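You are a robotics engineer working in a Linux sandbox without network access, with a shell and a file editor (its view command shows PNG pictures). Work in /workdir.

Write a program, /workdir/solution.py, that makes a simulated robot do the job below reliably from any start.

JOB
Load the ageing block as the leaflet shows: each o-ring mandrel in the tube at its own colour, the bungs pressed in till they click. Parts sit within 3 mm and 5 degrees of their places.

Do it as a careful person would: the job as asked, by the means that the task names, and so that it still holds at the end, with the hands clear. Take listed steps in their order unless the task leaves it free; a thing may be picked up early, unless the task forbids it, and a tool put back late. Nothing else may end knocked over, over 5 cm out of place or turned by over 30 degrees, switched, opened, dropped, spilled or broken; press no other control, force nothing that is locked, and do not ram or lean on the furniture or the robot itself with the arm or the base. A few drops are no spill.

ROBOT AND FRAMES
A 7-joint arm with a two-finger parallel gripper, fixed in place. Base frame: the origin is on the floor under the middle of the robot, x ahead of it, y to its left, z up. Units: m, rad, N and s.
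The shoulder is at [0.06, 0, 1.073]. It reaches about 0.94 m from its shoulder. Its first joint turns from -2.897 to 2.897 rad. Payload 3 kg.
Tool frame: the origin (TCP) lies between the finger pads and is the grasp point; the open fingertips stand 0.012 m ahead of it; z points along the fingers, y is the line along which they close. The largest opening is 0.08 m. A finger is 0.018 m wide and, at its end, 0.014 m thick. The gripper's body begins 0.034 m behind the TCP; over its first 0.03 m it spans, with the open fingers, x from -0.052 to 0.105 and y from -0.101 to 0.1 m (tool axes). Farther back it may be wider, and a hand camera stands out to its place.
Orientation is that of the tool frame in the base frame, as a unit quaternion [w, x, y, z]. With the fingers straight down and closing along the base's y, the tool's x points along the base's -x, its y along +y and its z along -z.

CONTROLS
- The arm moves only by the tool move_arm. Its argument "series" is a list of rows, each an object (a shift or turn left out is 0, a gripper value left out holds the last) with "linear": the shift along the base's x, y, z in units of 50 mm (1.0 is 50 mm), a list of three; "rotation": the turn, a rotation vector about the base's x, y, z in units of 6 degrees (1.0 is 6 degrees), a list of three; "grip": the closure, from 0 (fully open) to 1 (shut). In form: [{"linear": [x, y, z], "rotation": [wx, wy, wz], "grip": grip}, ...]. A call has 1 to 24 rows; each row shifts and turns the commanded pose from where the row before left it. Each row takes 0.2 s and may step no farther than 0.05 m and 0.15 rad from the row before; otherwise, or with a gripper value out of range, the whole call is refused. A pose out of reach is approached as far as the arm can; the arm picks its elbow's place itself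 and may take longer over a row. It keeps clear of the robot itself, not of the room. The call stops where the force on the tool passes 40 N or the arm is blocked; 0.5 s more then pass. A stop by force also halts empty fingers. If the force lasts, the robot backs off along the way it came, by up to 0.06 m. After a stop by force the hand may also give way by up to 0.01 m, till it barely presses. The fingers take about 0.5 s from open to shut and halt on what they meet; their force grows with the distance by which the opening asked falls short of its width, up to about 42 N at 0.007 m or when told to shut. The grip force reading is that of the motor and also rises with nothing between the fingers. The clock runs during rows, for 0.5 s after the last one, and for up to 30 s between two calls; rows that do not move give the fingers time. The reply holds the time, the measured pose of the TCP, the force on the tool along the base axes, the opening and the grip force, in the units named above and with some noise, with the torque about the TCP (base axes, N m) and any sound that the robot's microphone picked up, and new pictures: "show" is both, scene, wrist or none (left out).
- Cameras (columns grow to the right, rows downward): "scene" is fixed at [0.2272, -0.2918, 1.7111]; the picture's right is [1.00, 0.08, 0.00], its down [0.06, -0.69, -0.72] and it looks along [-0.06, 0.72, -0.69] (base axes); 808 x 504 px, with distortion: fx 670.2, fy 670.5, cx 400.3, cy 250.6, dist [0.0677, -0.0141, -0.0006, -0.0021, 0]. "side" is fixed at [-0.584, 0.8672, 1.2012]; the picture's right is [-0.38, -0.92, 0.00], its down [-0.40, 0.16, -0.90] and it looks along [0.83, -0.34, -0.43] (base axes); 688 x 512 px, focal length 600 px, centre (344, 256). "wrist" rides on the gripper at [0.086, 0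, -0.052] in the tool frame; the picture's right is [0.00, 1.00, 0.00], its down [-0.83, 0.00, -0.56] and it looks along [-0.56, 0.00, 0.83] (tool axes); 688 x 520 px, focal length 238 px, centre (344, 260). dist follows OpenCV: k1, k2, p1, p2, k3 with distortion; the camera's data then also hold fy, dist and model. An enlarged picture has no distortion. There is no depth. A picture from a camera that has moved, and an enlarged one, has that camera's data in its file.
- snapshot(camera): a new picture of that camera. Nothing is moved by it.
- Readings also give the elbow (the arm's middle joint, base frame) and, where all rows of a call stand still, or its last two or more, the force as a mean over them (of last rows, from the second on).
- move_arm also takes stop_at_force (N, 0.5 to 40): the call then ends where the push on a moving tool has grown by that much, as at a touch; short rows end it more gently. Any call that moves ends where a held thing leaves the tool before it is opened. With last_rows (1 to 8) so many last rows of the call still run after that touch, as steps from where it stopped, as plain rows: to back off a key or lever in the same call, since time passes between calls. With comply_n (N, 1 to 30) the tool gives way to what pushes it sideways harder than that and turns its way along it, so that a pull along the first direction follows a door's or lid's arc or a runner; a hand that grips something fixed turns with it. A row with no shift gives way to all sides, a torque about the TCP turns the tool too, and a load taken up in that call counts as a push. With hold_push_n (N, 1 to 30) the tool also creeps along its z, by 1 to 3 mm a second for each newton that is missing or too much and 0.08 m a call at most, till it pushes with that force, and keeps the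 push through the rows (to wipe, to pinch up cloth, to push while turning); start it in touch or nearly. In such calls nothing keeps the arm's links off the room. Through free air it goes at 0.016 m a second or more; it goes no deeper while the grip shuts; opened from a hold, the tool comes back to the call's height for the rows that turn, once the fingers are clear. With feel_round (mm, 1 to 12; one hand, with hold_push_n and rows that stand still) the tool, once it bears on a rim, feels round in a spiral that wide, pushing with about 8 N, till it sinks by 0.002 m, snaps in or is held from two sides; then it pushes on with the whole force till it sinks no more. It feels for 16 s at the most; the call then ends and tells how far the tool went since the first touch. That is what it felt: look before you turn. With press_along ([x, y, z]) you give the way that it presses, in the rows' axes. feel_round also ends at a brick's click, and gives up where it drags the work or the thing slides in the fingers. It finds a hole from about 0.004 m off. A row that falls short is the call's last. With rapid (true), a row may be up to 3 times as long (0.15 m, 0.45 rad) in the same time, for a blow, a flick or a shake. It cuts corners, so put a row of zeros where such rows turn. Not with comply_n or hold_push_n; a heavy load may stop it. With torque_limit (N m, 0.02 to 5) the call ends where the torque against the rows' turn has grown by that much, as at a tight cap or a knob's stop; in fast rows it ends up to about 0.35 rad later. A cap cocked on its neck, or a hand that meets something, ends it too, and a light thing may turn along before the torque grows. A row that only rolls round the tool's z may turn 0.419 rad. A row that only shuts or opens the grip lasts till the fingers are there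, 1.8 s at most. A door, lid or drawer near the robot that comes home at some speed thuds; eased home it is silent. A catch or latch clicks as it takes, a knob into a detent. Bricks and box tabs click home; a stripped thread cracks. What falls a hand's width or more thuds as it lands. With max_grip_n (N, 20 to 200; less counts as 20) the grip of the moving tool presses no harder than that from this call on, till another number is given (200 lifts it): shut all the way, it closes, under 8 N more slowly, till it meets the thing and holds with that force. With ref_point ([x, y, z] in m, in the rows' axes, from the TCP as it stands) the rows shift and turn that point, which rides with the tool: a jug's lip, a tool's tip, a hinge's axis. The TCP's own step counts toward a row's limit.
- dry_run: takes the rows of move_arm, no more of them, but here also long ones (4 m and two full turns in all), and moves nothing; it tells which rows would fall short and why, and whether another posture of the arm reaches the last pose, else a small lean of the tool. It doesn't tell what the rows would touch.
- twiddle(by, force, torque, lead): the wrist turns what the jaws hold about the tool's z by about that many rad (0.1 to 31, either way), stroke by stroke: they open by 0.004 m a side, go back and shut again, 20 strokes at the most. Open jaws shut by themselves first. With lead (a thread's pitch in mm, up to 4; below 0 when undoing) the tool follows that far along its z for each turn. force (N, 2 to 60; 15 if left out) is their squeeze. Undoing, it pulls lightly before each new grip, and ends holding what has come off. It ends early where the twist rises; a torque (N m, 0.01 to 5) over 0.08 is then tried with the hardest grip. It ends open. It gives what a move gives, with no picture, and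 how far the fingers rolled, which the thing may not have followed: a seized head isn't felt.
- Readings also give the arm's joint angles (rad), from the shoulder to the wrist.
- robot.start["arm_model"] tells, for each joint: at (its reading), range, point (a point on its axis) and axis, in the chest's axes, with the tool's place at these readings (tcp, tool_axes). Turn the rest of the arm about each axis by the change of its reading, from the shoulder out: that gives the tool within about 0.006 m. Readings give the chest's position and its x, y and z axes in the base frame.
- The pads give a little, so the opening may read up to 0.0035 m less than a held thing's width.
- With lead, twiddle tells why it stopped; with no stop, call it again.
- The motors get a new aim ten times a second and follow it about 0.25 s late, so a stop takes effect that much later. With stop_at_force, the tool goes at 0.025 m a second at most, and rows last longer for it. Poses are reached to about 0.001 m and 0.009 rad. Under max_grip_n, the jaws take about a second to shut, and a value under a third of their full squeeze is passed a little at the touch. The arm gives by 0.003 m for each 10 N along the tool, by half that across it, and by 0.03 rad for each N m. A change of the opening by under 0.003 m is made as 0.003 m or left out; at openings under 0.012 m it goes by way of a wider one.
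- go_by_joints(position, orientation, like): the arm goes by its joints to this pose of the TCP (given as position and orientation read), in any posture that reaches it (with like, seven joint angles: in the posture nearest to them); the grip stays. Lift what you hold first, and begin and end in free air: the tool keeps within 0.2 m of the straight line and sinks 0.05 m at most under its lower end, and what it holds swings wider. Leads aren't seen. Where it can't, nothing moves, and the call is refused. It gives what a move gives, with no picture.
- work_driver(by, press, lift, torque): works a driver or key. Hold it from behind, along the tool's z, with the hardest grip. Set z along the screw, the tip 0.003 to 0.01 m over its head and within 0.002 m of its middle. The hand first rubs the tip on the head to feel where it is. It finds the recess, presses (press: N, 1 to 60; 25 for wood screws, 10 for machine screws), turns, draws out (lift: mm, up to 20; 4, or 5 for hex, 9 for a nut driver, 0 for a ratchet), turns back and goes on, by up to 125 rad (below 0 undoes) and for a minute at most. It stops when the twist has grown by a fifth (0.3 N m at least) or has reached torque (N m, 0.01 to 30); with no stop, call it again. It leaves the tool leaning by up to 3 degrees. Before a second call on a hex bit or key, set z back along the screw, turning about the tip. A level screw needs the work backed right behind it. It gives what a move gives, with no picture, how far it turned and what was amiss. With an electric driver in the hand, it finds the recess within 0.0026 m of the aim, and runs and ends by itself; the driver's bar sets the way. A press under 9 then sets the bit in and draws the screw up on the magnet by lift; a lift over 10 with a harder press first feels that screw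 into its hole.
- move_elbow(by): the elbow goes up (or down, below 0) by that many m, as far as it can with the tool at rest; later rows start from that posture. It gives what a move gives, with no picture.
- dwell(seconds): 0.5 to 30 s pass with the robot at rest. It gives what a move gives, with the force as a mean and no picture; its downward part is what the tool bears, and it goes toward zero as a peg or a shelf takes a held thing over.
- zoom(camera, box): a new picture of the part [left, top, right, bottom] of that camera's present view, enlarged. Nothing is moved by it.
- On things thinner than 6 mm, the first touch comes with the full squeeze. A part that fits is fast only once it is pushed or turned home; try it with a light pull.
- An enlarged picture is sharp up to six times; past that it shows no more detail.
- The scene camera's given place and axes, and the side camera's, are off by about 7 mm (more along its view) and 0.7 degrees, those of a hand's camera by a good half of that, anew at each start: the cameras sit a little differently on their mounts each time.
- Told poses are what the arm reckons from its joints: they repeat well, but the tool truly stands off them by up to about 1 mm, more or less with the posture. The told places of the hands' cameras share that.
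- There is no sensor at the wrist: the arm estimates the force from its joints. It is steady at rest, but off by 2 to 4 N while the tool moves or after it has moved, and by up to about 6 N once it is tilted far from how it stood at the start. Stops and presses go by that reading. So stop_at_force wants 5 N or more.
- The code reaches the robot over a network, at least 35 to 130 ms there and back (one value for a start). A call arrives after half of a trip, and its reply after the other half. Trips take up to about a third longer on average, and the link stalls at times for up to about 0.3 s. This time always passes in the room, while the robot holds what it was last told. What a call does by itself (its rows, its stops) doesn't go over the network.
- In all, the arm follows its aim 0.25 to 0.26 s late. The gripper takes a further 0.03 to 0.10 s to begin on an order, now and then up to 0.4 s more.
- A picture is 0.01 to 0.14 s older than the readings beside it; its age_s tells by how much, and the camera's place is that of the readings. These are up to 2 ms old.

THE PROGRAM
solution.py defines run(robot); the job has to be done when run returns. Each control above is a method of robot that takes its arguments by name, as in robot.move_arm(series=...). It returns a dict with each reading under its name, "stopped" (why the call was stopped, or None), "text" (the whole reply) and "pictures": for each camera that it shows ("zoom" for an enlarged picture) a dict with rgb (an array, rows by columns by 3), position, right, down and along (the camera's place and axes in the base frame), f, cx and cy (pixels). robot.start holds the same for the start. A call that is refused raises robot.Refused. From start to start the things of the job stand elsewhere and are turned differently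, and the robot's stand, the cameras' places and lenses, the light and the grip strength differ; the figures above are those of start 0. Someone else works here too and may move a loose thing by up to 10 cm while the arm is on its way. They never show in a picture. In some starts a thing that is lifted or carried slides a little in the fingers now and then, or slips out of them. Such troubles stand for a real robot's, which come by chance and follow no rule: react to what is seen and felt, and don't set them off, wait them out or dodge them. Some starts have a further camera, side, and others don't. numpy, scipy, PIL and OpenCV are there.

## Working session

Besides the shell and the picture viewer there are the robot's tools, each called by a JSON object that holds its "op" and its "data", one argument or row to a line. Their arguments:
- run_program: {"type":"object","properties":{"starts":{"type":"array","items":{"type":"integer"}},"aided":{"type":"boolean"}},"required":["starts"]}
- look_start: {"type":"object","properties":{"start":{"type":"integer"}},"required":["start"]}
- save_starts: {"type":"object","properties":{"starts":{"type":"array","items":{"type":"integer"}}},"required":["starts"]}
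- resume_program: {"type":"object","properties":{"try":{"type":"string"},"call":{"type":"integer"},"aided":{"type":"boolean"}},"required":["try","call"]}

Start 0 reads:
t: 0.0
position: [-0.0899, 0.4767, 1.0788]
orientation: [0.0, 0.0, 1.0, 0.0]
force: [0.0, 0.0, 0.0]
moment: [0.0, 0.0, 0.0]
grip_width: 0.0799
finger_force: 0.1
joint angles: [0.824, -0.278, 0.99, 2.211, 0.26, 1.1, 1.676]
elbow: [-0.0199, 0.015, 1.3891]
chest position: [-0.0, -0.0001, 1.073]
chest axes: [[1.0, -0.0002, 0.0], [0.0002, 1.0, 0.0], [0.0, 0.0, 1.0]]
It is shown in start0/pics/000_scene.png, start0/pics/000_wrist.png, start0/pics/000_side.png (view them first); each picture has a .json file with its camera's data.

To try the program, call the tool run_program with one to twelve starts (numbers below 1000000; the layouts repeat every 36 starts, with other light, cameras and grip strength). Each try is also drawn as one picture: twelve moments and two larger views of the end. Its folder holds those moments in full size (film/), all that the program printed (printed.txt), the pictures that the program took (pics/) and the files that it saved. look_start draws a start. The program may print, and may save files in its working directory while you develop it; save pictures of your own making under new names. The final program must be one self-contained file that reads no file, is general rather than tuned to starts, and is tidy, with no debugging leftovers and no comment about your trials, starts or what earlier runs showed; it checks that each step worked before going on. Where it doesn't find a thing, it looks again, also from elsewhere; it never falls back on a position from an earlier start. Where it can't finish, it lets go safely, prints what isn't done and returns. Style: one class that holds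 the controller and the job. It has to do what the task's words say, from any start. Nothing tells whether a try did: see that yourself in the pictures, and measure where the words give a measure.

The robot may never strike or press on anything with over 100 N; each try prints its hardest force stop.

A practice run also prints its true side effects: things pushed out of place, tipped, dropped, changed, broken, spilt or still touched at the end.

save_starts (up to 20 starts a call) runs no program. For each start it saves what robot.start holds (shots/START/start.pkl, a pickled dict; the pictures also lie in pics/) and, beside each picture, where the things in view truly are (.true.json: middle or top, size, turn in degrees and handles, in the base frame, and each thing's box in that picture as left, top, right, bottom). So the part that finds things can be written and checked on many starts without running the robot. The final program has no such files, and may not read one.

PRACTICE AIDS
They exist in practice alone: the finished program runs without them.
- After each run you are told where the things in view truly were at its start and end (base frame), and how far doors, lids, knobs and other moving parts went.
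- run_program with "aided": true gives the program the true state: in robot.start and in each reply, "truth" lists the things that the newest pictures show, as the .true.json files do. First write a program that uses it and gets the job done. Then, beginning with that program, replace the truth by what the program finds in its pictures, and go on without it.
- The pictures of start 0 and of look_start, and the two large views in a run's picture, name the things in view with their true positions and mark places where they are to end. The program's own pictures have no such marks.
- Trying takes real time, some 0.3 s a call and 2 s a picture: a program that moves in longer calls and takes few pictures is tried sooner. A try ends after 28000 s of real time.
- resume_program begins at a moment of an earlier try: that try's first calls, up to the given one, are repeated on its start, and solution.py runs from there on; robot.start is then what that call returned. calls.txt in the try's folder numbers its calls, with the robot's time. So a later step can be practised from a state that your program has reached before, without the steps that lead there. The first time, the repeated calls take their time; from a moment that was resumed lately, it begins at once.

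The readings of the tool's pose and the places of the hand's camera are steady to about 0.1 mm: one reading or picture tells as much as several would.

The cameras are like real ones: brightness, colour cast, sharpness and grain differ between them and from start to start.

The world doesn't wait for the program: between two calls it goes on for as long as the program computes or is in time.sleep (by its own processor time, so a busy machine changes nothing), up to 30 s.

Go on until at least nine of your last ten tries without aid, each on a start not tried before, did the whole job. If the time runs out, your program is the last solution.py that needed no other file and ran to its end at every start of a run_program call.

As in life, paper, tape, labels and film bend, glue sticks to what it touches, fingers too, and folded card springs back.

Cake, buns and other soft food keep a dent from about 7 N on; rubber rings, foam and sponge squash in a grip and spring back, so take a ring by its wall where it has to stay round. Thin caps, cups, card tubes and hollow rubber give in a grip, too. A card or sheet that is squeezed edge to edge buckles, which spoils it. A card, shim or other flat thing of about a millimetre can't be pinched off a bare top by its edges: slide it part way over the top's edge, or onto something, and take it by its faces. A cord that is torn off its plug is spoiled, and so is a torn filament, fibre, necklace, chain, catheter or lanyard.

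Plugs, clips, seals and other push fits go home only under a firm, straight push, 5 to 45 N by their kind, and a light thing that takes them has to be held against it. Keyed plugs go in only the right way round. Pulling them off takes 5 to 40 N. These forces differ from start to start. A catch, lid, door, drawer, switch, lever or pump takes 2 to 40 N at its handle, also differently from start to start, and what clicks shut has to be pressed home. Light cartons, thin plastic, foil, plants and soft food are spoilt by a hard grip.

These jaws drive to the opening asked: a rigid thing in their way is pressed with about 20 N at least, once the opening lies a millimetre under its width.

```bash
cd /workdir; ls -laR . | head -50; cat start0/pics/*.json
```

```text
.:
total 16
drwxr-xr-x  4 agent agent 4096 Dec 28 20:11 .
drwxr-xr-x 22 root  root  4096 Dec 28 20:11 ..
drwxr-xr-x  2 agent agent 4096 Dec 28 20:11 pics
drwxr-xr-x  3 agent agent 4096 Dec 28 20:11 start0

./pics:
total 8
drwxr-xr-x 2 agent agent 4096 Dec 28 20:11 .
drwxr-xr-x 4 agent agent 4096 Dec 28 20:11 ..

./start0:
total 12
drwxr-xr-x 3 agent agent 4096 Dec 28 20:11 .
drwxr-xr-x 4 agent agent 4096 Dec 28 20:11 ..
drwxr-xr-x 2 agent agent 4096 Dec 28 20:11 pics

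./start0/pics:
total 1600
drwxr-xr-x 2 agent agent   4096 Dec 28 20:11 .
drwxr-xr-x 3 agent agent   4096 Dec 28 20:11 ..
-rw-r--r-- 1 agent agent    278 Jan  1  1970 000_scene.json
-rw-r--r-- 1 agent agent 557643 Jan  1  1970 000_scene.png
-rw-r--r-- 1 agent agent    199 Jan  1  1970 000_side.json
-rw-r--r-- 1 agent agent 586414 Jan  1  1970 000_side.png
-rw-r--r-- 1 agent agent    196 Jan  1  1970 000_wrist.json
-rw-r--r-- 1 agent agent 463599 Jan  1  1970 000_wrist.png
{"position": [0.2272, -0.2918, 1.7111], "right": [0.9965, 0.0841, 0.0], "down": [0.0584, -0.6921, -0.7195], "along": [-0.0605, 0.7169, -0.6945], "f": 670.2, "cx": 400.3, "cy": 250.6, "fy": 670.5, "dist": [0.0677, -0.0141, -0.0006, -0.0021, 0], "model": "radial", "age_s": 0.035}{"position": [-0.584, 0.8672, 1.2012], "right": [-0.3821, -0.9241, 0.0], "down": [-0.3986, 0.1648, -0.9022], "along": [0.8337, -0.3447, -0.4313], "f": 599.8, "cx": 344.0, "cy": 256.0, "age_s": 0.026}{"position": [-0.1772, 0.4772, 1.1309], "right": [0.0007, 1.0, 0.0007], "down": [0.8274, -0.0009, 0.5617], "along": [0.5617, 0.0002, -0.8274], "f": 237.6, "cx": 344.0, "cy": 260.0, "age_s": 0.016}
```

View /workdir/start0/pics/000_scene.png

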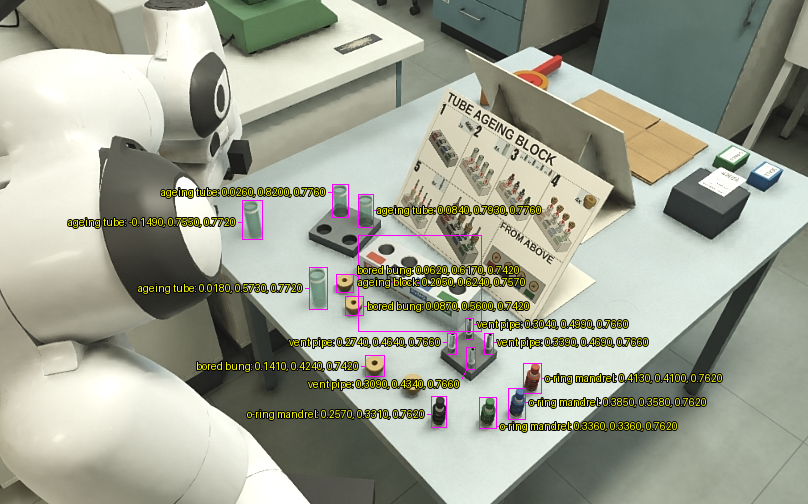

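View /workdir/start0/pics/000_wrist.png

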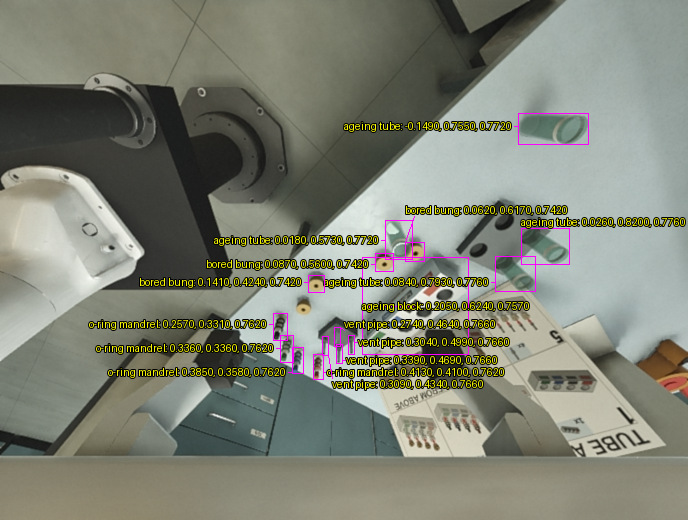

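View /workdir/start0/pics/000_side.png

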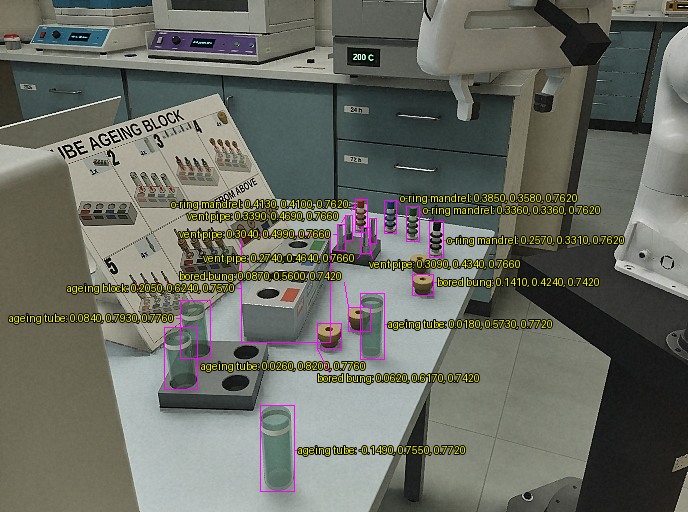

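{"op": "save_starts", "data": {
  "starts": [0,1,2,3,4,5,6,7,8,9,10,11,12,13,14,15,16,17,18,19]
}}

```text
shots/0: start.pkl, pics/000_scene.true.json, pics/000_wrist.true.json, pics/000_side.true.json
shots/1: start.pkl, pics/000_scene.true.json, pics/000_wrist.true.json, pics/000_side.true.json
shots/2: start.pkl, pics/000_scene.true.json, pics/000_wrist.true.json, pics/000_side.true.json
shots/3: start.pkl, pics/000_scene.true.json, pics/000_wrist.true.json, pics/000_side.true.json
shots/4: start.pkl, pics/000_scene.true.json, pics/000_wrist.true.json, pics/000_side.true.json
shots/5: start.pkl, pics/000_scene.true.json, pics/000_wrist.true.json, pics/000_side.true.json
shots/6: start.pkl, pics/000_scene.true.json, pics/000_wrist.true.json, pics/000_side.true.json
shots/7: start.pkl, pics/000_scene.true.json, pics/000_wrist.true.json, pics/000_side.true.json
shots/8: start.pkl, pics/000_scene.true.json, pics/000_wrist.true.json, pics/000_side.true.json
shots/9: start.pkl, pics/000_scene.true.json, pics/000_wrist.true.json, pics/000_side.true.json
shots/10: start.pkl, pics/000_scene.true.json, pics/000_wrist.true.json, pics/000_side.true.json
shots/11: start.pkl, pics/000_scene.true.json, pics/000_wrist.true.json, pics/000_side.true.json
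shots/12: start.pkl, pics/000_scene.true.json, pics/000_wrist.true.json, pics/000_side.true.json
shots/13: start.pkl, pics/000_scene.true.json, pics/000_wrist.true.json, pics/000_side.true.json
shots/14: start.pkl, pics/000_scene.true.json, pics/000_wrist.true.json, pics/000_side.true.json
shots/15: start.pkl, pics/000_scene.true.json, pics/000_wrist.true.json, pics/000_side.true.json
shots/16: start.pkl, pics/000_scene.true.json, pics/000_wrist.true.json, pics/000_side.true.json
shots/17: start.pkl, pics/000_scene.true.json, pics/000_wrist.true.json, pics/000_side.true.json
shots/18: start.pkl, pics/000_scene.true.json, pics/000_wrist.true.json, pics/000_side.true.json
shots/19: start.pkl, pics/000_scene.true.json, pics/000_wrist.true.json, pics/000_side.true.json
```

{"op": "look_start", "data": {
  "start": 1
}}

```text
t: 0.0
position: [-0.0832, 0.502, 1.0546]
orientation: [0.0, 0.0, 1.0, 0.0]
force: [0.0, 0.0, 0.0]
moment: [0.0, 0.0, 0.0]
grip_width: 0.08
finger_force: 0.1
joint angles: [1.103, -0.079, 0.733, 2.182, 0.061, 1.019, 1.803]
elbow: [0.027, 0.057, 1.3931]
chest position: [-0.0, -0.0002, 1.0731]
chest axes: [[1.0, -0.0002, 0.0], [0.0002, 1.0, 0.0], [0.0, 0.0, 1.0]]
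pictures: runs/002_start1/pics/000_scene.png, runs/002_start1/pics/000_wrist.png, runs/002_start1/pics/000_side.png
```

```bash
cd /workdir; ls -R shots/0 runs; cat shots/0/pics/000_scene.true.json; echo; python3 -c "
import pickle
d=pickle.load(open('shots/0/start.pkl','rb'))
for k,v in d.items():
    if k!='pictures': print(k, v)
for k,v in d['pictures'].items(): print(k, {a:(b if a!='rgb' else b.shape) for a,b in v.items()})
"; nproc; free -g; python3 -V; pip list 2>/dev/null
```

```text
runs:
002_start1

runs/002_start1:
pics

runs/002_start1/pics:
000_scene.json
000_scene.png
000_side.json
000_side.png
000_wrist.json
000_wrist.png

shots/0:
pics
start.pkl

shots/0/pics:
000_scene.json
000_scene.png
000_scene.true.json
000_side.json
000_side.png
000_side.true.json
000_wrist.json
000_wrist.png
000_wrist.true.json
{"time_s": 0.0, "things": [{"name": "ageing block", "centre": [0.205, 0.624, 0.757], "size": [0.24, 0.075, 0.055], "yaw": -33.0, "tilt": 0, "foot_top_z": [0.73, 0.785], "box": [358, 235, 481, 331]}, {"name": "ageing tube", "centre": [-0.149, 0.755, 0.772], "size": [0.03, 0.03, 0.085], "yaw": 0.0, "tilt": 0, "foot_top_z": [0.73, 0.815], "box": [242, 200, 262, 239]}, {"name": "ageing tube", "centre": [0.018, 0.573, 0.772], "size": [0.03, 0.03, 0.085], "yaw": -115.0, "tilt": 0, "foot_top_z": [0.73, 0.815], "box": [309, 267, 327, 309]}, {"name": "ageing tube", "centre": [0.026, 0.82, 0.776], "size": [0.03, 0.03, 0.085], "yaw": 64.0, "tilt": 0, "foot_top_z": [0.734, 0.819], "box": [332, 184, 348, 217]}, {"name": "ageing tube", "centre": [0.084, 0.793, 0.776], "size": [0.03, 0.03, 0.085], "yaw": 64.0, "tilt": 0, "foot_top_z": [0.734, 0.819], "box": [358, 194, 373, 227]}, {"name": "o-ring mandrel", "centre": [0.413, 0.41, 0.762], "size": [0.024, 0.024, 0.064], "yaw":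 16.0, "tilt": 0, "foot_top_z": [0.73, 0.794], "box": [523, 363, 541, 393]}, {"name": "o-ring mandrel", "centre": [0.257, 0.331, 0.762], "size": [0.024, 0.024, 0.064], "yaw": 50.0, "tilt": 0, "foot_top_z": [0.73, 0.794], "box": [431, 396, 446, 427]}, {"name": "o-ring mandrel", "centre": [0.385, 0.358, 0.762], "size": [0.024, 0.024, 0.064], "yaw": -17.0, "tilt": 0, "foot_top_z": [0.73, 0.794], "box": [508, 388, 525, 419]}, {"name": "o-ring mandrel", "centre": [0.336, 0.336, 0.762], "size": [0.024, 0.024, 0.064], "yaw": 86.0, "tilt": 0, "foot_top_z": [0.73, 0.794], "box": [479, 397, 496, 428]}, {"name": "vent pipe", "centre": [0.274, 0.464, 0.766], "size": [0.014, 0.014, 0.062], "yaw": 49.0, "tilt": 0, "foot_top_z": [0.735, 0.797], "box": [447, 333, 456, 354]}, {"name": "vent pipe", "centre": [0.309, 0.434, 0.766], "size": [0.014, 0.014, 0.062], "yaw": 49.0, "tilt": 0, "foot_top_z": [0.735, 0.797], "box": [466, 347, 475, 369]}, {"name": "vent pipe", "centre": [0.304, 0.499, 0.766], "size": [0.014, 0.014, 0.062], "yaw": 49.0, "tilt": 0, "foot_top_z": [0.735, 0.797], "box": [465, 318, 473, 339]}, {"name": "vent pipe", "centre": [0.339, 0.469, 0.766], "size": [0.014, 0.014, 0.062], "yaw": 49.0, "tilt": 0, "foot_top_z": [0.735, 0.797], "box": [484, 333, 493, 354]}, {"name": "bored bung", "centre": [0.087, 0.56, 0.742], "size": [0.033, 0.033, 0.024], "yaw": 27.0, "tilt": 0, "foot_top_z": [0.73, 0.754], "box": [345, 296, 363, 315]}, {"name": "bored bung", "centre": [0.141, 0.424, 0.742], "size": [0.033, 0.033, 0.024], "yaw": 150.0, "tilt": 0, "foot_top_z": [0.73, 0.754], "box": [365, 355, 384, 376]}, {"name": "bored bung", "centre": [0.062, 0.617, 0.742], "size": [0.033, 0.033, 0.024], "yaw": -122.0, "tilt": 0, "foot_top_z": [0.73, 0.754], "box": [336, 274, 353, 292]}]}
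stopped None
text t: 0.0
position: [-0.0899, 0.4767, 1.0788]
orientation: [0.0, 0.0, 1.0, 0.0]
force: [0.0, 0.0, 0.0]
moment: [0.0, 0.0, 0.0]
grip_width: 0.0799
finger_force: 0.1
joint angles: [0.824, -0.278, 0.99, 2.211, 0.26, 1.1, 1.676]
elbow: [-0.0199, 0.015, 1.3891]
chest position: [-0.0, -0.0001, 1.073]
chest axes: [[1.0, -0.0002, 0.0], [0.0002, 1.0, 0.0], [0.0, 0.0, 1.0]]
t 0.0
position [-0.0899, 0.4767, 1.0788]
orientation [0.0, 0.0, 1.0, 0.0]
force [0.0, 0.0, 0.0]
moment [0.0, 0.0, 0.0]
grip_width 0.0799
finger_force 0.1
joint angles [0.824, -0.278, 0.99, 2.211, 0.26, 1.1, 1.676]
elbow [-0.0199, 0.015, 1.3891]
chest position [-0.0, -0.0001, 1.073]
chest axes [[1.0, -0.0002, 0.0], [0.0002, 1.0, 0.0], [0.0, 0.0, 1.0]]
arm_model {'at': [0.82362, -0.27786, 0.9903, 2.21168, 0.26023, 1.09956, 1.67569], 'range': [[-2.86234, 2.86234], [-1.72788, 1.72788], [-2.86234, 2.86234], [0.10472, 3.03687], [-2.86234, 2.86234], [-0.57596, 3.12414], [-3.64774, 2.07694]], 'point': [[0.06, 0.0, 0.0], [0.06, 0.0, 0.0], [0.0011, -0.0636, 0.3039], [-0.02, 0.0152, 0.3163], [-0.0806, 0.3892, 0.2128], [-0.0806, 0.3892, 0.2128], [-0.0897, 0.4767, 0.1058]], 'axis': [[0.0, 0.0, 1.0], [-0.7336, 0.6796, 0.0], [-0.1864, -0.2012, 0.9616], [-0.9488, -0.2172, -0.2294], [-0.093, 0.886, -0.4544], [-0.9945, -0.1045, -0.0002], [0.0002, -0.0003, -1.0]], 'slides': [False, False, False, False, False, False, False], 'tcp': [-0.0897, 0.4767, 0.0058], 'tool_axes': [[-1.0, 0.0003, -0.0002], [0.0003, 1.0, -0.0003], [0.0002, -0.0003, -1.0]]}
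scene {'position': array([ 0.2272, -0.2918,  1.7111]), 'right': array([0.9965, 0.0841, 0.    ]), 'down': array([ 0.0584, -0.6921, -0.7195]), 'along': array([-0.0605,  0.7169, -0.6945]), 'f': 670.2, 'cx': 400.3, 'cy': 250.6, 'fy': 670.5, 'dist': array([ 0.0677, -0.0141, -0.0006, -0.0021,  0.    ]), 'model': 'radial', 'age_s': 0.035, 'rgb': (504, 808, 3)}
wrist {'position': array([-0.1772,  0.4772,  1.1309]), 'right': array([7.e-04, 1.e+00, 7.e-04]), 'down': array([ 0.8274, -0.0009,  0.5617]), 'along': array([ 5.617e-01,  2.000e-04, -8.274e-01]), 'f': 237.6, 'cx': 344.0, 'cy': 260.0, 'age_s': 0.016, 'rgb': (520, 688, 3)}
side {'position': array([-0.584 ,  0.8672,  1.2012]), 'right': array([-0.3821, -0.9241,  0.    ]), 'down': array([-0.3986,  0.1648, -0.9022]), 'along': array([ 0.8337, -0.3447, -0.4313]), 'f': 599.8, 'cx': 344.0, 'cy': 256.0, 'age_s': 0.026, 'rgb': (512, 688, 3)}
2
               total        used        free      shared  buff/cache   available
Mem:               3           0           3           0           0           3
Swap:              0           0           0
Python 3.13.15
```

View /workdir/runs/002_start1/pics/000_scene.png

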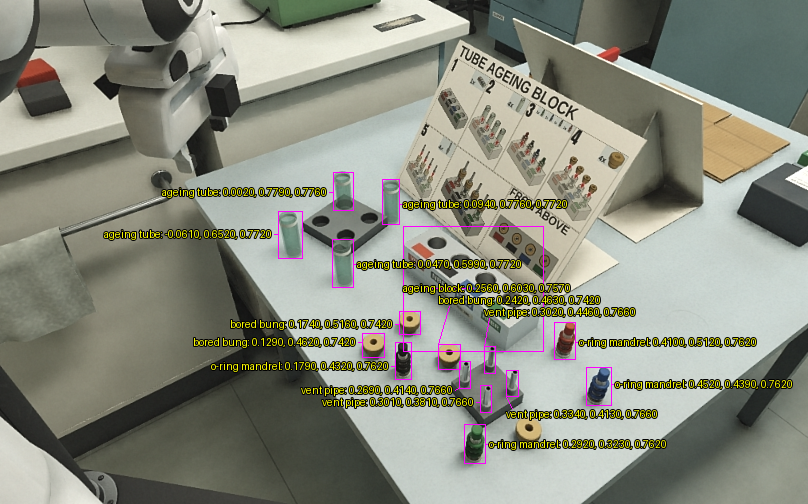

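View /workdir/shots/0/pics/000_scene.png

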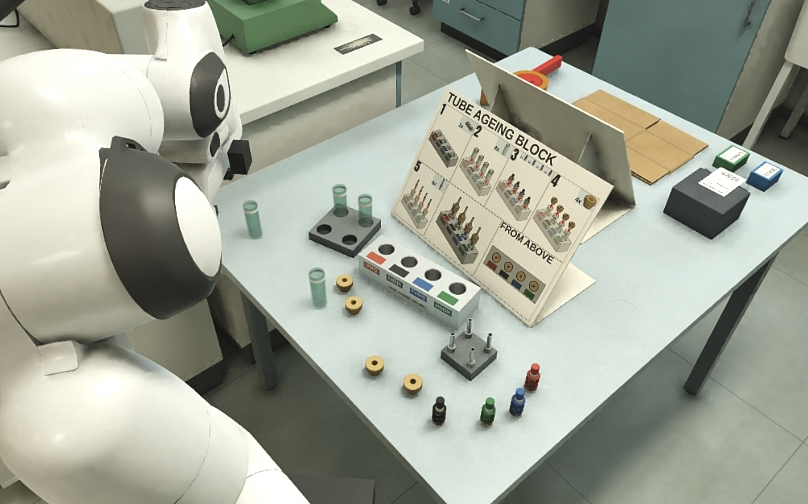

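```bash
cd /workdir; cat > solution.py <<'E'
import numpy as np
from PIL import Image
def run(robot):
    for i,b in enumerate([[385,80,625,330],[415,95,520,200],[480,130,610,255],[385,160,490,270],[470,210,570,310],[350,235,490,335],[425,310,560,435],[300,175,400,320]]):
        r=robot.zoom(camera='scene',box=b)
        z=r['pictures']['zoom']
        print({k:(v if k!='rgb' else v.shape) for k,v in z.items()}, r.get('t'))
    print(r['text'])
    print(r.keys())
E
python3 -c "
from PIL import Image
for s in (0,1):
  W=Image.new('RGB',(808*2,504*3))
  for i in range(6):
    W.paste(Image.open(f'shots/{2+s*6+i}/pics/000_scene.png').resize((808,504)),((i%2)*808,(i//2)*504))
  W.save(f'pics/m{s}.png')
"
python3 -c "
import pickle
for i in range(20):
  d=pickle.load(open(f'shots/{i}/start.pkl','rb'))
  print(i,d['position'],d['orientation'],d['chest position'],{k:(v['rgb'].shape,v['position'].tolist(),v['f']) for k,v in d['pictures'].items()})
"
```

```text
0 [-0.0899, 0.4767, 1.0788] [0.0, 0.0, 1.0, 0.0] [-0.0, -0.0001, 1.073] {'scene': ((504, 808, 3), [0.2272, -0.2918, 1.7111], 670.2), 'wrist': ((520, 688, 3), [-0.1772, 0.4772, 1.1309], 237.6), 'side': ((512, 688, 3), [-0.584, 0.8672, 1.2012], 599.8)}
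1 [-0.0832, 0.502, 1.0546] [0.0, 0.0, 1.0, 0.0] [-0.0, -0.0002, 1.0731] {'scene': ((504, 808, 3), [0.2766, -0.0722, 1.4536], 579.0), 'wrist': ((520, 688, 3), [-0.1699, 0.5035, 1.1065], 237.6), 'side': ((512, 688, 3), [-0.5057, 0.8929, 1.2374], 678.7)}
2 [-0.0802, 0.4829, 1.0893] [0.0, 0.0, 1.0, 0.0] [0.0001, -0.0001, 1.073] {'scene': ((504, 808, 3), [0.6336, 0.0035, 1.5521], 630.1), 'wrist': ((520, 688, 3), [-0.1677, 0.4821, 1.1411], 237.6), 'side': ((512, 688, 3), [-0.5065, 0.6381, 1.1807], 703.4)}
3 [0.5243, 0.008, 0.992] [0.002, 0.0, 1.0, -0.001] [-0.0, -0.0001, 1.073] {'scene': ((504, 808, 3), [0.0703, 0.8516, 1.3762], 640.0), 'wrist': ((520, 688, 3), [0.4375, 0.0091, 1.0439], 237.6), 'side': ((512, 688, 3), [0.0186, -0.4388, 1.2167], 703.4)}
4 [0.2582, -0.3016, 1.0076] [0.0, 0.0, 1.0, 0.0] [-0.0, 0.0, 1.0731] {'scene': ((504, 808, 3), [0.8836, -0.0993, 1.405], 592.6), 'wrist': ((520, 688, 3), [0.1726, -0.3011, 1.0593], 237.6), 'side': ((512, 688, 3), [-0.4638, -0.0481, 1.1104], 688.1)}
5 [0.0716, 0.38, 1.0662] [0.0, 0.0, 1.0, 0.0] [-0.0002, 0.0, 1.0731] {'scene': ((504, 808, 3), [0.347, -0.0629, 1.4562], 569.4), 'wrist': ((520, 688, 3), [-0.0157, 0.3808, 1.1181], 237.6), 'side': ((512, 688, 3), [-0.5828, 0.8334, 1.0807], 690.1)}
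6 [0.4882, 0.2696, 0.9996] [0.0, -0.002, 1.0, 0.0] [-0.0002, -0.0001, 1.073] {'scene': ((504, 808, 3), [-0.3509, 0.4514, 1.3496], 670.2), 'wrist': ((520, 688, 3), [0.4025, 0.2686, 1.0516], 237.6), 'side': ((512, 688, 3), [0.7526, -0.4459, 1.2134], 610.2)}
7 [0.2883, 0.3903, 1.0238] [0.0, 0.0, 1.0, 0.0] [-0.0002, 0.0001, 1.0732] {'scene': ((504, 808, 3), [-0.4767, 0.5674, 1.3845], 562.0), 'wrist': ((520, 688, 3), [0.2005, 0.3896, 1.0758], 237.6), 'side': ((512, 688, 3), [0.2419, -0.209, 1.0399], 665.4)}
8 [0.4608, 0.0599, 0.9974] [0.0, 0.0, 1.0, 0.0] [-0.0001, -0.0001, 1.0729] {'scene': ((504, 808, 3), [0.2096, 1.2944, 1.5682], 670.2), 'wrist': ((520, 688, 3), [0.3759, 0.0591, 1.0494], 237.6), 'side': ((512, 688, 3), [0.3614, -0.4658, 1.1563], 676.9)}
9 [0.4872, 0.0647, 1.0341] [0.0, 0.0, 1.0, 0.0] [0.0001, -0.0002, 1.073] {'scene': ((504, 808, 3), [0.1836, 0.8672, 1.4318], 633.7), 'wrist': ((520, 688, 3), [0.402, 0.0633, 1.0835], 237.6), 'side': ((512, 688, 3), [0.1859, -0.8418, 1.2896], 703.4)}
10 [0.3631, 0.4258, 1.0158] [-0.001, 0.002, 1.0, 0.0] [-0.0, -0.0001, 1.0729] {'scene': ((504, 808, 3), [-0.4718, 0.7314, 1.4964], 496.7), 'wrist': ((520, 688, 3), [0.2781, 0.4259, 1.0682], 237.6), 'side': ((512, 688, 3), [0.3061, -0.2246, 1.0843], 667.0)}
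11 [0.3256, 0.4556, 1.0848] [0.001, -0.002, 1.0, 0.001] [0.0001, -0.0001, 1.073] {'scene': ((504, 808, 3), [0.1302, -0.2105, 1.442], 500.9), 'wrist': ((520, 688, 3), [0.2383, 0.4543, 1.1366], 237.6), 'side': ((512, 688, 3), [0.0651, 0.895, 1.1199], 657.2)}
12 [0.2098, 0.3879, 0.998] [0.0, 0.0, 1.0, 0.0] [0.0, -0.0001, 1.0731] {'scene': ((504, 808, 3), [-0.2968, 0.7206, 1.5032], 498.4), 'wrist': ((520, 688, 3), [0.1215, 0.3869, 1.0492], 237.6), 'side': ((512, 688, 3), [0.4314, -0.2305, 1.1714], 616.9)}
13 [0.1895, -0.3695, 1.0474] [0.0, 0.0, 1.0, 0.0] [-0.0001, 0.0, 1.0733] {'scene': ((504, 808, 3), [0.5907, 0.5646, 1.3824], 596.5), 'wrist': ((520, 688, 3), [0.1028, -0.3694, 1.0979], 237.6), 'side': ((512, 688, 3), [-0.3348, -0.4033, 1.0511], 633.0)}
14 [-0.1446, 0.4526, 1.0596] [0.0, 0.0, 1.0, 0.0] [0.0002, 0.0001, 1.073] {'scene': ((504, 808, 3), [0.4952, -0.0826, 1.4573], 533.3), 'wrist': ((520, 688, 3), [-0.2319, 0.4536, 1.1116], 237.6), 'side': ((512, 688, 3), [-0.9603, 0.4015, 1.2387], 703.4)}
15 [0.2857, 0.4302, 0.9975] [0.0, 0.0, 1.0, 0.0] [0.0002, -0.0, 1.0729] {'scene': ((504, 808, 3), [0.3051, -0.3087, 1.4854], 533.7), 'wrist': ((520, 688, 3), [0.1981, 0.4306, 1.0495], 237.6), 'side': ((512, 688, 3), [-0.027, 1.3783, 1.3538], 703.4)}
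16 [0.2962, 0.4751, 1.0961] [-0.001, -0.001, 1.0, 0.002] [-0.0001, 0.0, 1.0729] {'scene': ((504, 808, 3), [0.2748, -0.2385, 1.4694], 537.7), 'wrist': ((520, 688, 3), [0.2109, 0.4756, 1.1482], 237.6), 'side': ((512, 688, 3), [-0.1432, 1.3054, 1.139], 703.4)}
17 [0.4147, -0.0508, 1.0302] [0.0, 0.001, 1.0, 0.0] [0.0, -0.0001, 1.073] {'scene': ((504, 808, 3), [0.8252, 0.7672, 1.7265], 670.2), 'wrist': ((520, 688, 3), [0.3294, -0.0512, 1.0821], 237.6), 'side': ((512, 688, 3), [0.5874, 0.7656, 1.0902], 690.8)}
18 [0.3871, 0.2923, 0.9921] [0.0, 0.0, 1.0, 0.0] [0.0002, -0.0, 1.0732] {'scene': ((504, 808, 3), [0.5353, -0.3426, 1.515], 534.2), 'wrist': ((520, 688, 3), [0.3022, 0.2926, 1.0442], 237.6), 'side': ((512, 688, 3), [0.0175, -0.6996, 1.34], 703.4)}
19 [0.4195, 0.2878, 1.0005] [0.001, 0.0, 1.0, 0.001] [0.0, -0.0, 1.0732] {'scene': ((504, 808, 3), [-0.0673, 0.8541, 1.3578], 644.4), 'wrist': ((520, 688, 3), [0.3344, 0.2877, 1.0524], 237.6), 'side': ((512, 688, 3), [0.2807, -0.3892, 1.2081], 636.0)}
```

{"op": "run_program", "data": {
  "starts": [0]
}}

```text
start 0: the program ran to its end; ended at 1 s after 8 calls; force stops 0; side effects: none; picture: runs/003_start0/film.png
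truly, at the start (base frame, m): ageing block middle [0.205, 0.624, 0.757], turned -33.0 degrees; ageing tube middle [-0.149, 0.755, 0.772], turned 0.0 degrees; ageing tube middle [0.018, 0.573, 0.772], turned -115.0 degrees; ageing tube middle [0.026, 0.82, 0.776], turned 64.0 degrees; ageing tube middle [0.084, 0.793, 0.776], turned 64.0 degrees; o-ring mandrel middle [0.413, 0.41, 0.762], turned 16.0 degrees; o-ring mandrel middle [0.257, 0.331, 0.762], turned 50.0 degrees; o-ring mandrel middle [0.385, 0.358, 0.762], turned -17.0 degrees; o-ring mandrel middle [0.336, 0.336, 0.762], turned 86.0 degrees; vent pipe middle [0.274, 0.464, 0.766], turned 49.0 degrees; vent pipe middle [0.309, 0.434, 0.766], turned 49.0 degrees; vent pipe middle [0.304, 0.499, 0.766], turned 49.0 degrees; vent pipe middle [0.339, 0.469, 0.766], turned 49.0 degrees; bored bung middle [0.087, 0.56, 0.742], turned 27.0 degrees; bored bung middle [0.141, 0.424, 0.742], turned 150.0 degrees; bored bung middle [0.062, 0.617, 0.742], turned -122.0 degrees
truly, at the end (base frame, m): ageing block middle [0.205, 0.624, 0.757], turned -33.0 degrees; ageing tube middle [-0.149, 0.755, 0.772], turned 0.0 degrees; ageing tube middle [0.018, 0.573, 0.772], turned -115.0 degrees; ageing tube middle [0.026, 0.82, 0.776], turned 64.0 degrees; ageing tube middle [0.084, 0.793, 0.776], turned 64.0 degrees; o-ring mandrel middle [0.413, 0.41, 0.762], turned 16.0 degrees; o-ring mandrel middle [0.257, 0.331, 0.762], turned 50.0 degrees; o-ring mandrel middle [0.385, 0.358, 0.762], turned -17.0 degrees; o-ring mandrel middle [0.336, 0.336, 0.762], turned 86.0 degrees; vent pipe middle [0.274, 0.464, 0.766], turned 49.0 degrees; vent pipe middle [0.309, 0.434, 0.766], turned 49.0 degrees; vent pipe middle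 [0.304, 0.499, 0.766], turned 49.0 degrees; vent pipe middle [0.339, 0.469, 0.766], turned 49.0 degrees; bored bung middle [0.087, 0.56, 0.742], turned 27.0 degrees; bored bung middle [0.141, 0.424, 0.742], turned 150.0 degrees; bored bung middle [0.062, 0.617, 0.742], turned -122.0 degrees
{'position': array([ 0.2272, -0.2918,  1.7111]), 'right': array([0.9965, 0.0841, 0.    ]), 'down': array([ 0.0584, -0.6921, -0.7195]), 'along': array([-0.0605,  0.7169, -0.6945]), 'f': 1363.3, 'cx': 192.2, 'cy': 345.1, 'age_s': 0.035, 'rgb': (507, 808, 3)} None
{'position': array([ 0.2272, -0.2918,  1.7111]), 'right': array([0.9965, 0.0841, 0.    ]), 'down': array([ 0.0584, -0.6921, -0.7195]), 'along': array([-0.0605,  0.7169, -0.6945]), 'f': 3250.7, 'cx': 78.4, 'cy': 751.5, 'age_s': 0.031, 'rgb': (507, 808, 3)} None
{'position': array([ 0.2272, -0.2918,  1.7111]), 'right': array([0.9965, 0.0841, 0.    ]), 'down': array([ 0.0584, -0.6921, -0.7195]), 'along': array([-0.0605,  0.7169, -0.6945]), 'f': 2725.0, 'cx': -182.2, 'cy': 488.5, 'age_s': 0.017, 'rgb': (507, 808, 3)} None
{'position': array([ 0.2272, -0.2918,  1.7111]), 'right': array([0.9965, 0.0841, 0.    ]), 'down': array([ 0.0584, -0.6921, -0.7195]), 'along': array([-0.0605,  0.7169, -0.6945]), 'f': 3091.5, 'cx': 232.4, 'cy': 416.9, 'age_s': 0.047, 'rgb': (507, 808, 3)} None
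{'position': array([ 0.2272, -0.2918,  1.7111]), 'right': array([0.9965, 0.0841, 0.    ]), 'down': array([ 0.0584, -0.6921, -0.7195]), 'along': array([-0.0605,  0.7169, -0.6945]), 'f': 3399.7, 'cx': -202.1, 'cy': 205.6, 'age_s': 0.043, 'rgb': (507, 808, 3)} None
{'position': array([ 0.2272, -0.2918,  1.7111]), 'right': array([0.9965, 0.0841, 0.    ]), 'down': array([ 0.0584, -0.6921, -0.7195]), 'along': array([-0.0605,  0.7169, -0.6945]), 'f': 3399.7, 'cx': 303.9, 'cy': 78.9, 'age_s': 0.03, 'rgb': (507, 808, 3)} None
{'position': array([ 0.2272, -0.2918,  1.7111]), 'right': array([0.9965, 0.0841, 0.    ]), 'down': array([ 0.0584, -0.6921, -0.7195]), 'along': array([-0.0605,  0.7169, -0.6945]), 'f': 2732.1, 'cx': 28.8, 'cy': -241.6, 'age_s': 0.026, 'rgb': (507, 808, 3)} None
{'position': array([ 0.2272, -0.2918,  1.7111]), 'right': array([0.9965, 0.0841, 0.    ]), 'down': array([ 0.0584, -0.6921, -0.7195]), 'along': array([-0.0605,  0.7169, -0.6945]), 'f': 2344.3, 'cx': 579.4, 'cy': 263.9, 'age_s': 0.046, 'rgb': (507, 808, 3)} None
3.50 times; it has an f, cx and cy of its own
dict_keys(['stopped', 'text', '3.50 times; it has an f, cx and cy of its own', 'pictures'])
```

```bash
cd /workdir; ls -R runs/003_start0; cat runs/003_start0/calls.txt
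```

```text
runs/003_start0:
calls.txt
film
film.png
pics
printed.txt
solution.py

runs/003_start0/film:
00_0s.png
01_0s.png
02_0s.png
03_0s.png
04_0s.png
05_0s.png
06_1s.png
07_1s.png
08_1s.png
09_1s.png
10_1s.png
11_1s.png

runs/003_start0/pics:
000_scene.json
000_scene.png
000_side.json
000_side.png
000_wrist.json
000_wrist.png
001_zoom.json
001_zoom.png
002_zoom.json
002_zoom.png
003_zoom.json
003_zoom.png
004_zoom.json
004_zoom.png
005_zoom.json
005_zoom.png
006_zoom.json
006_zoom.png
007_zoom.json
007_zoom.png
008_zoom.json
008_zoom.png
1 0.1 s zoom
2 0.2 s zoom
3 0.3 s zoom
4 0.5 s zoom
5 0.6 s zoom
6 0.7 s zoom
7 0.9 s zoom
8 1.0 s zoom
```

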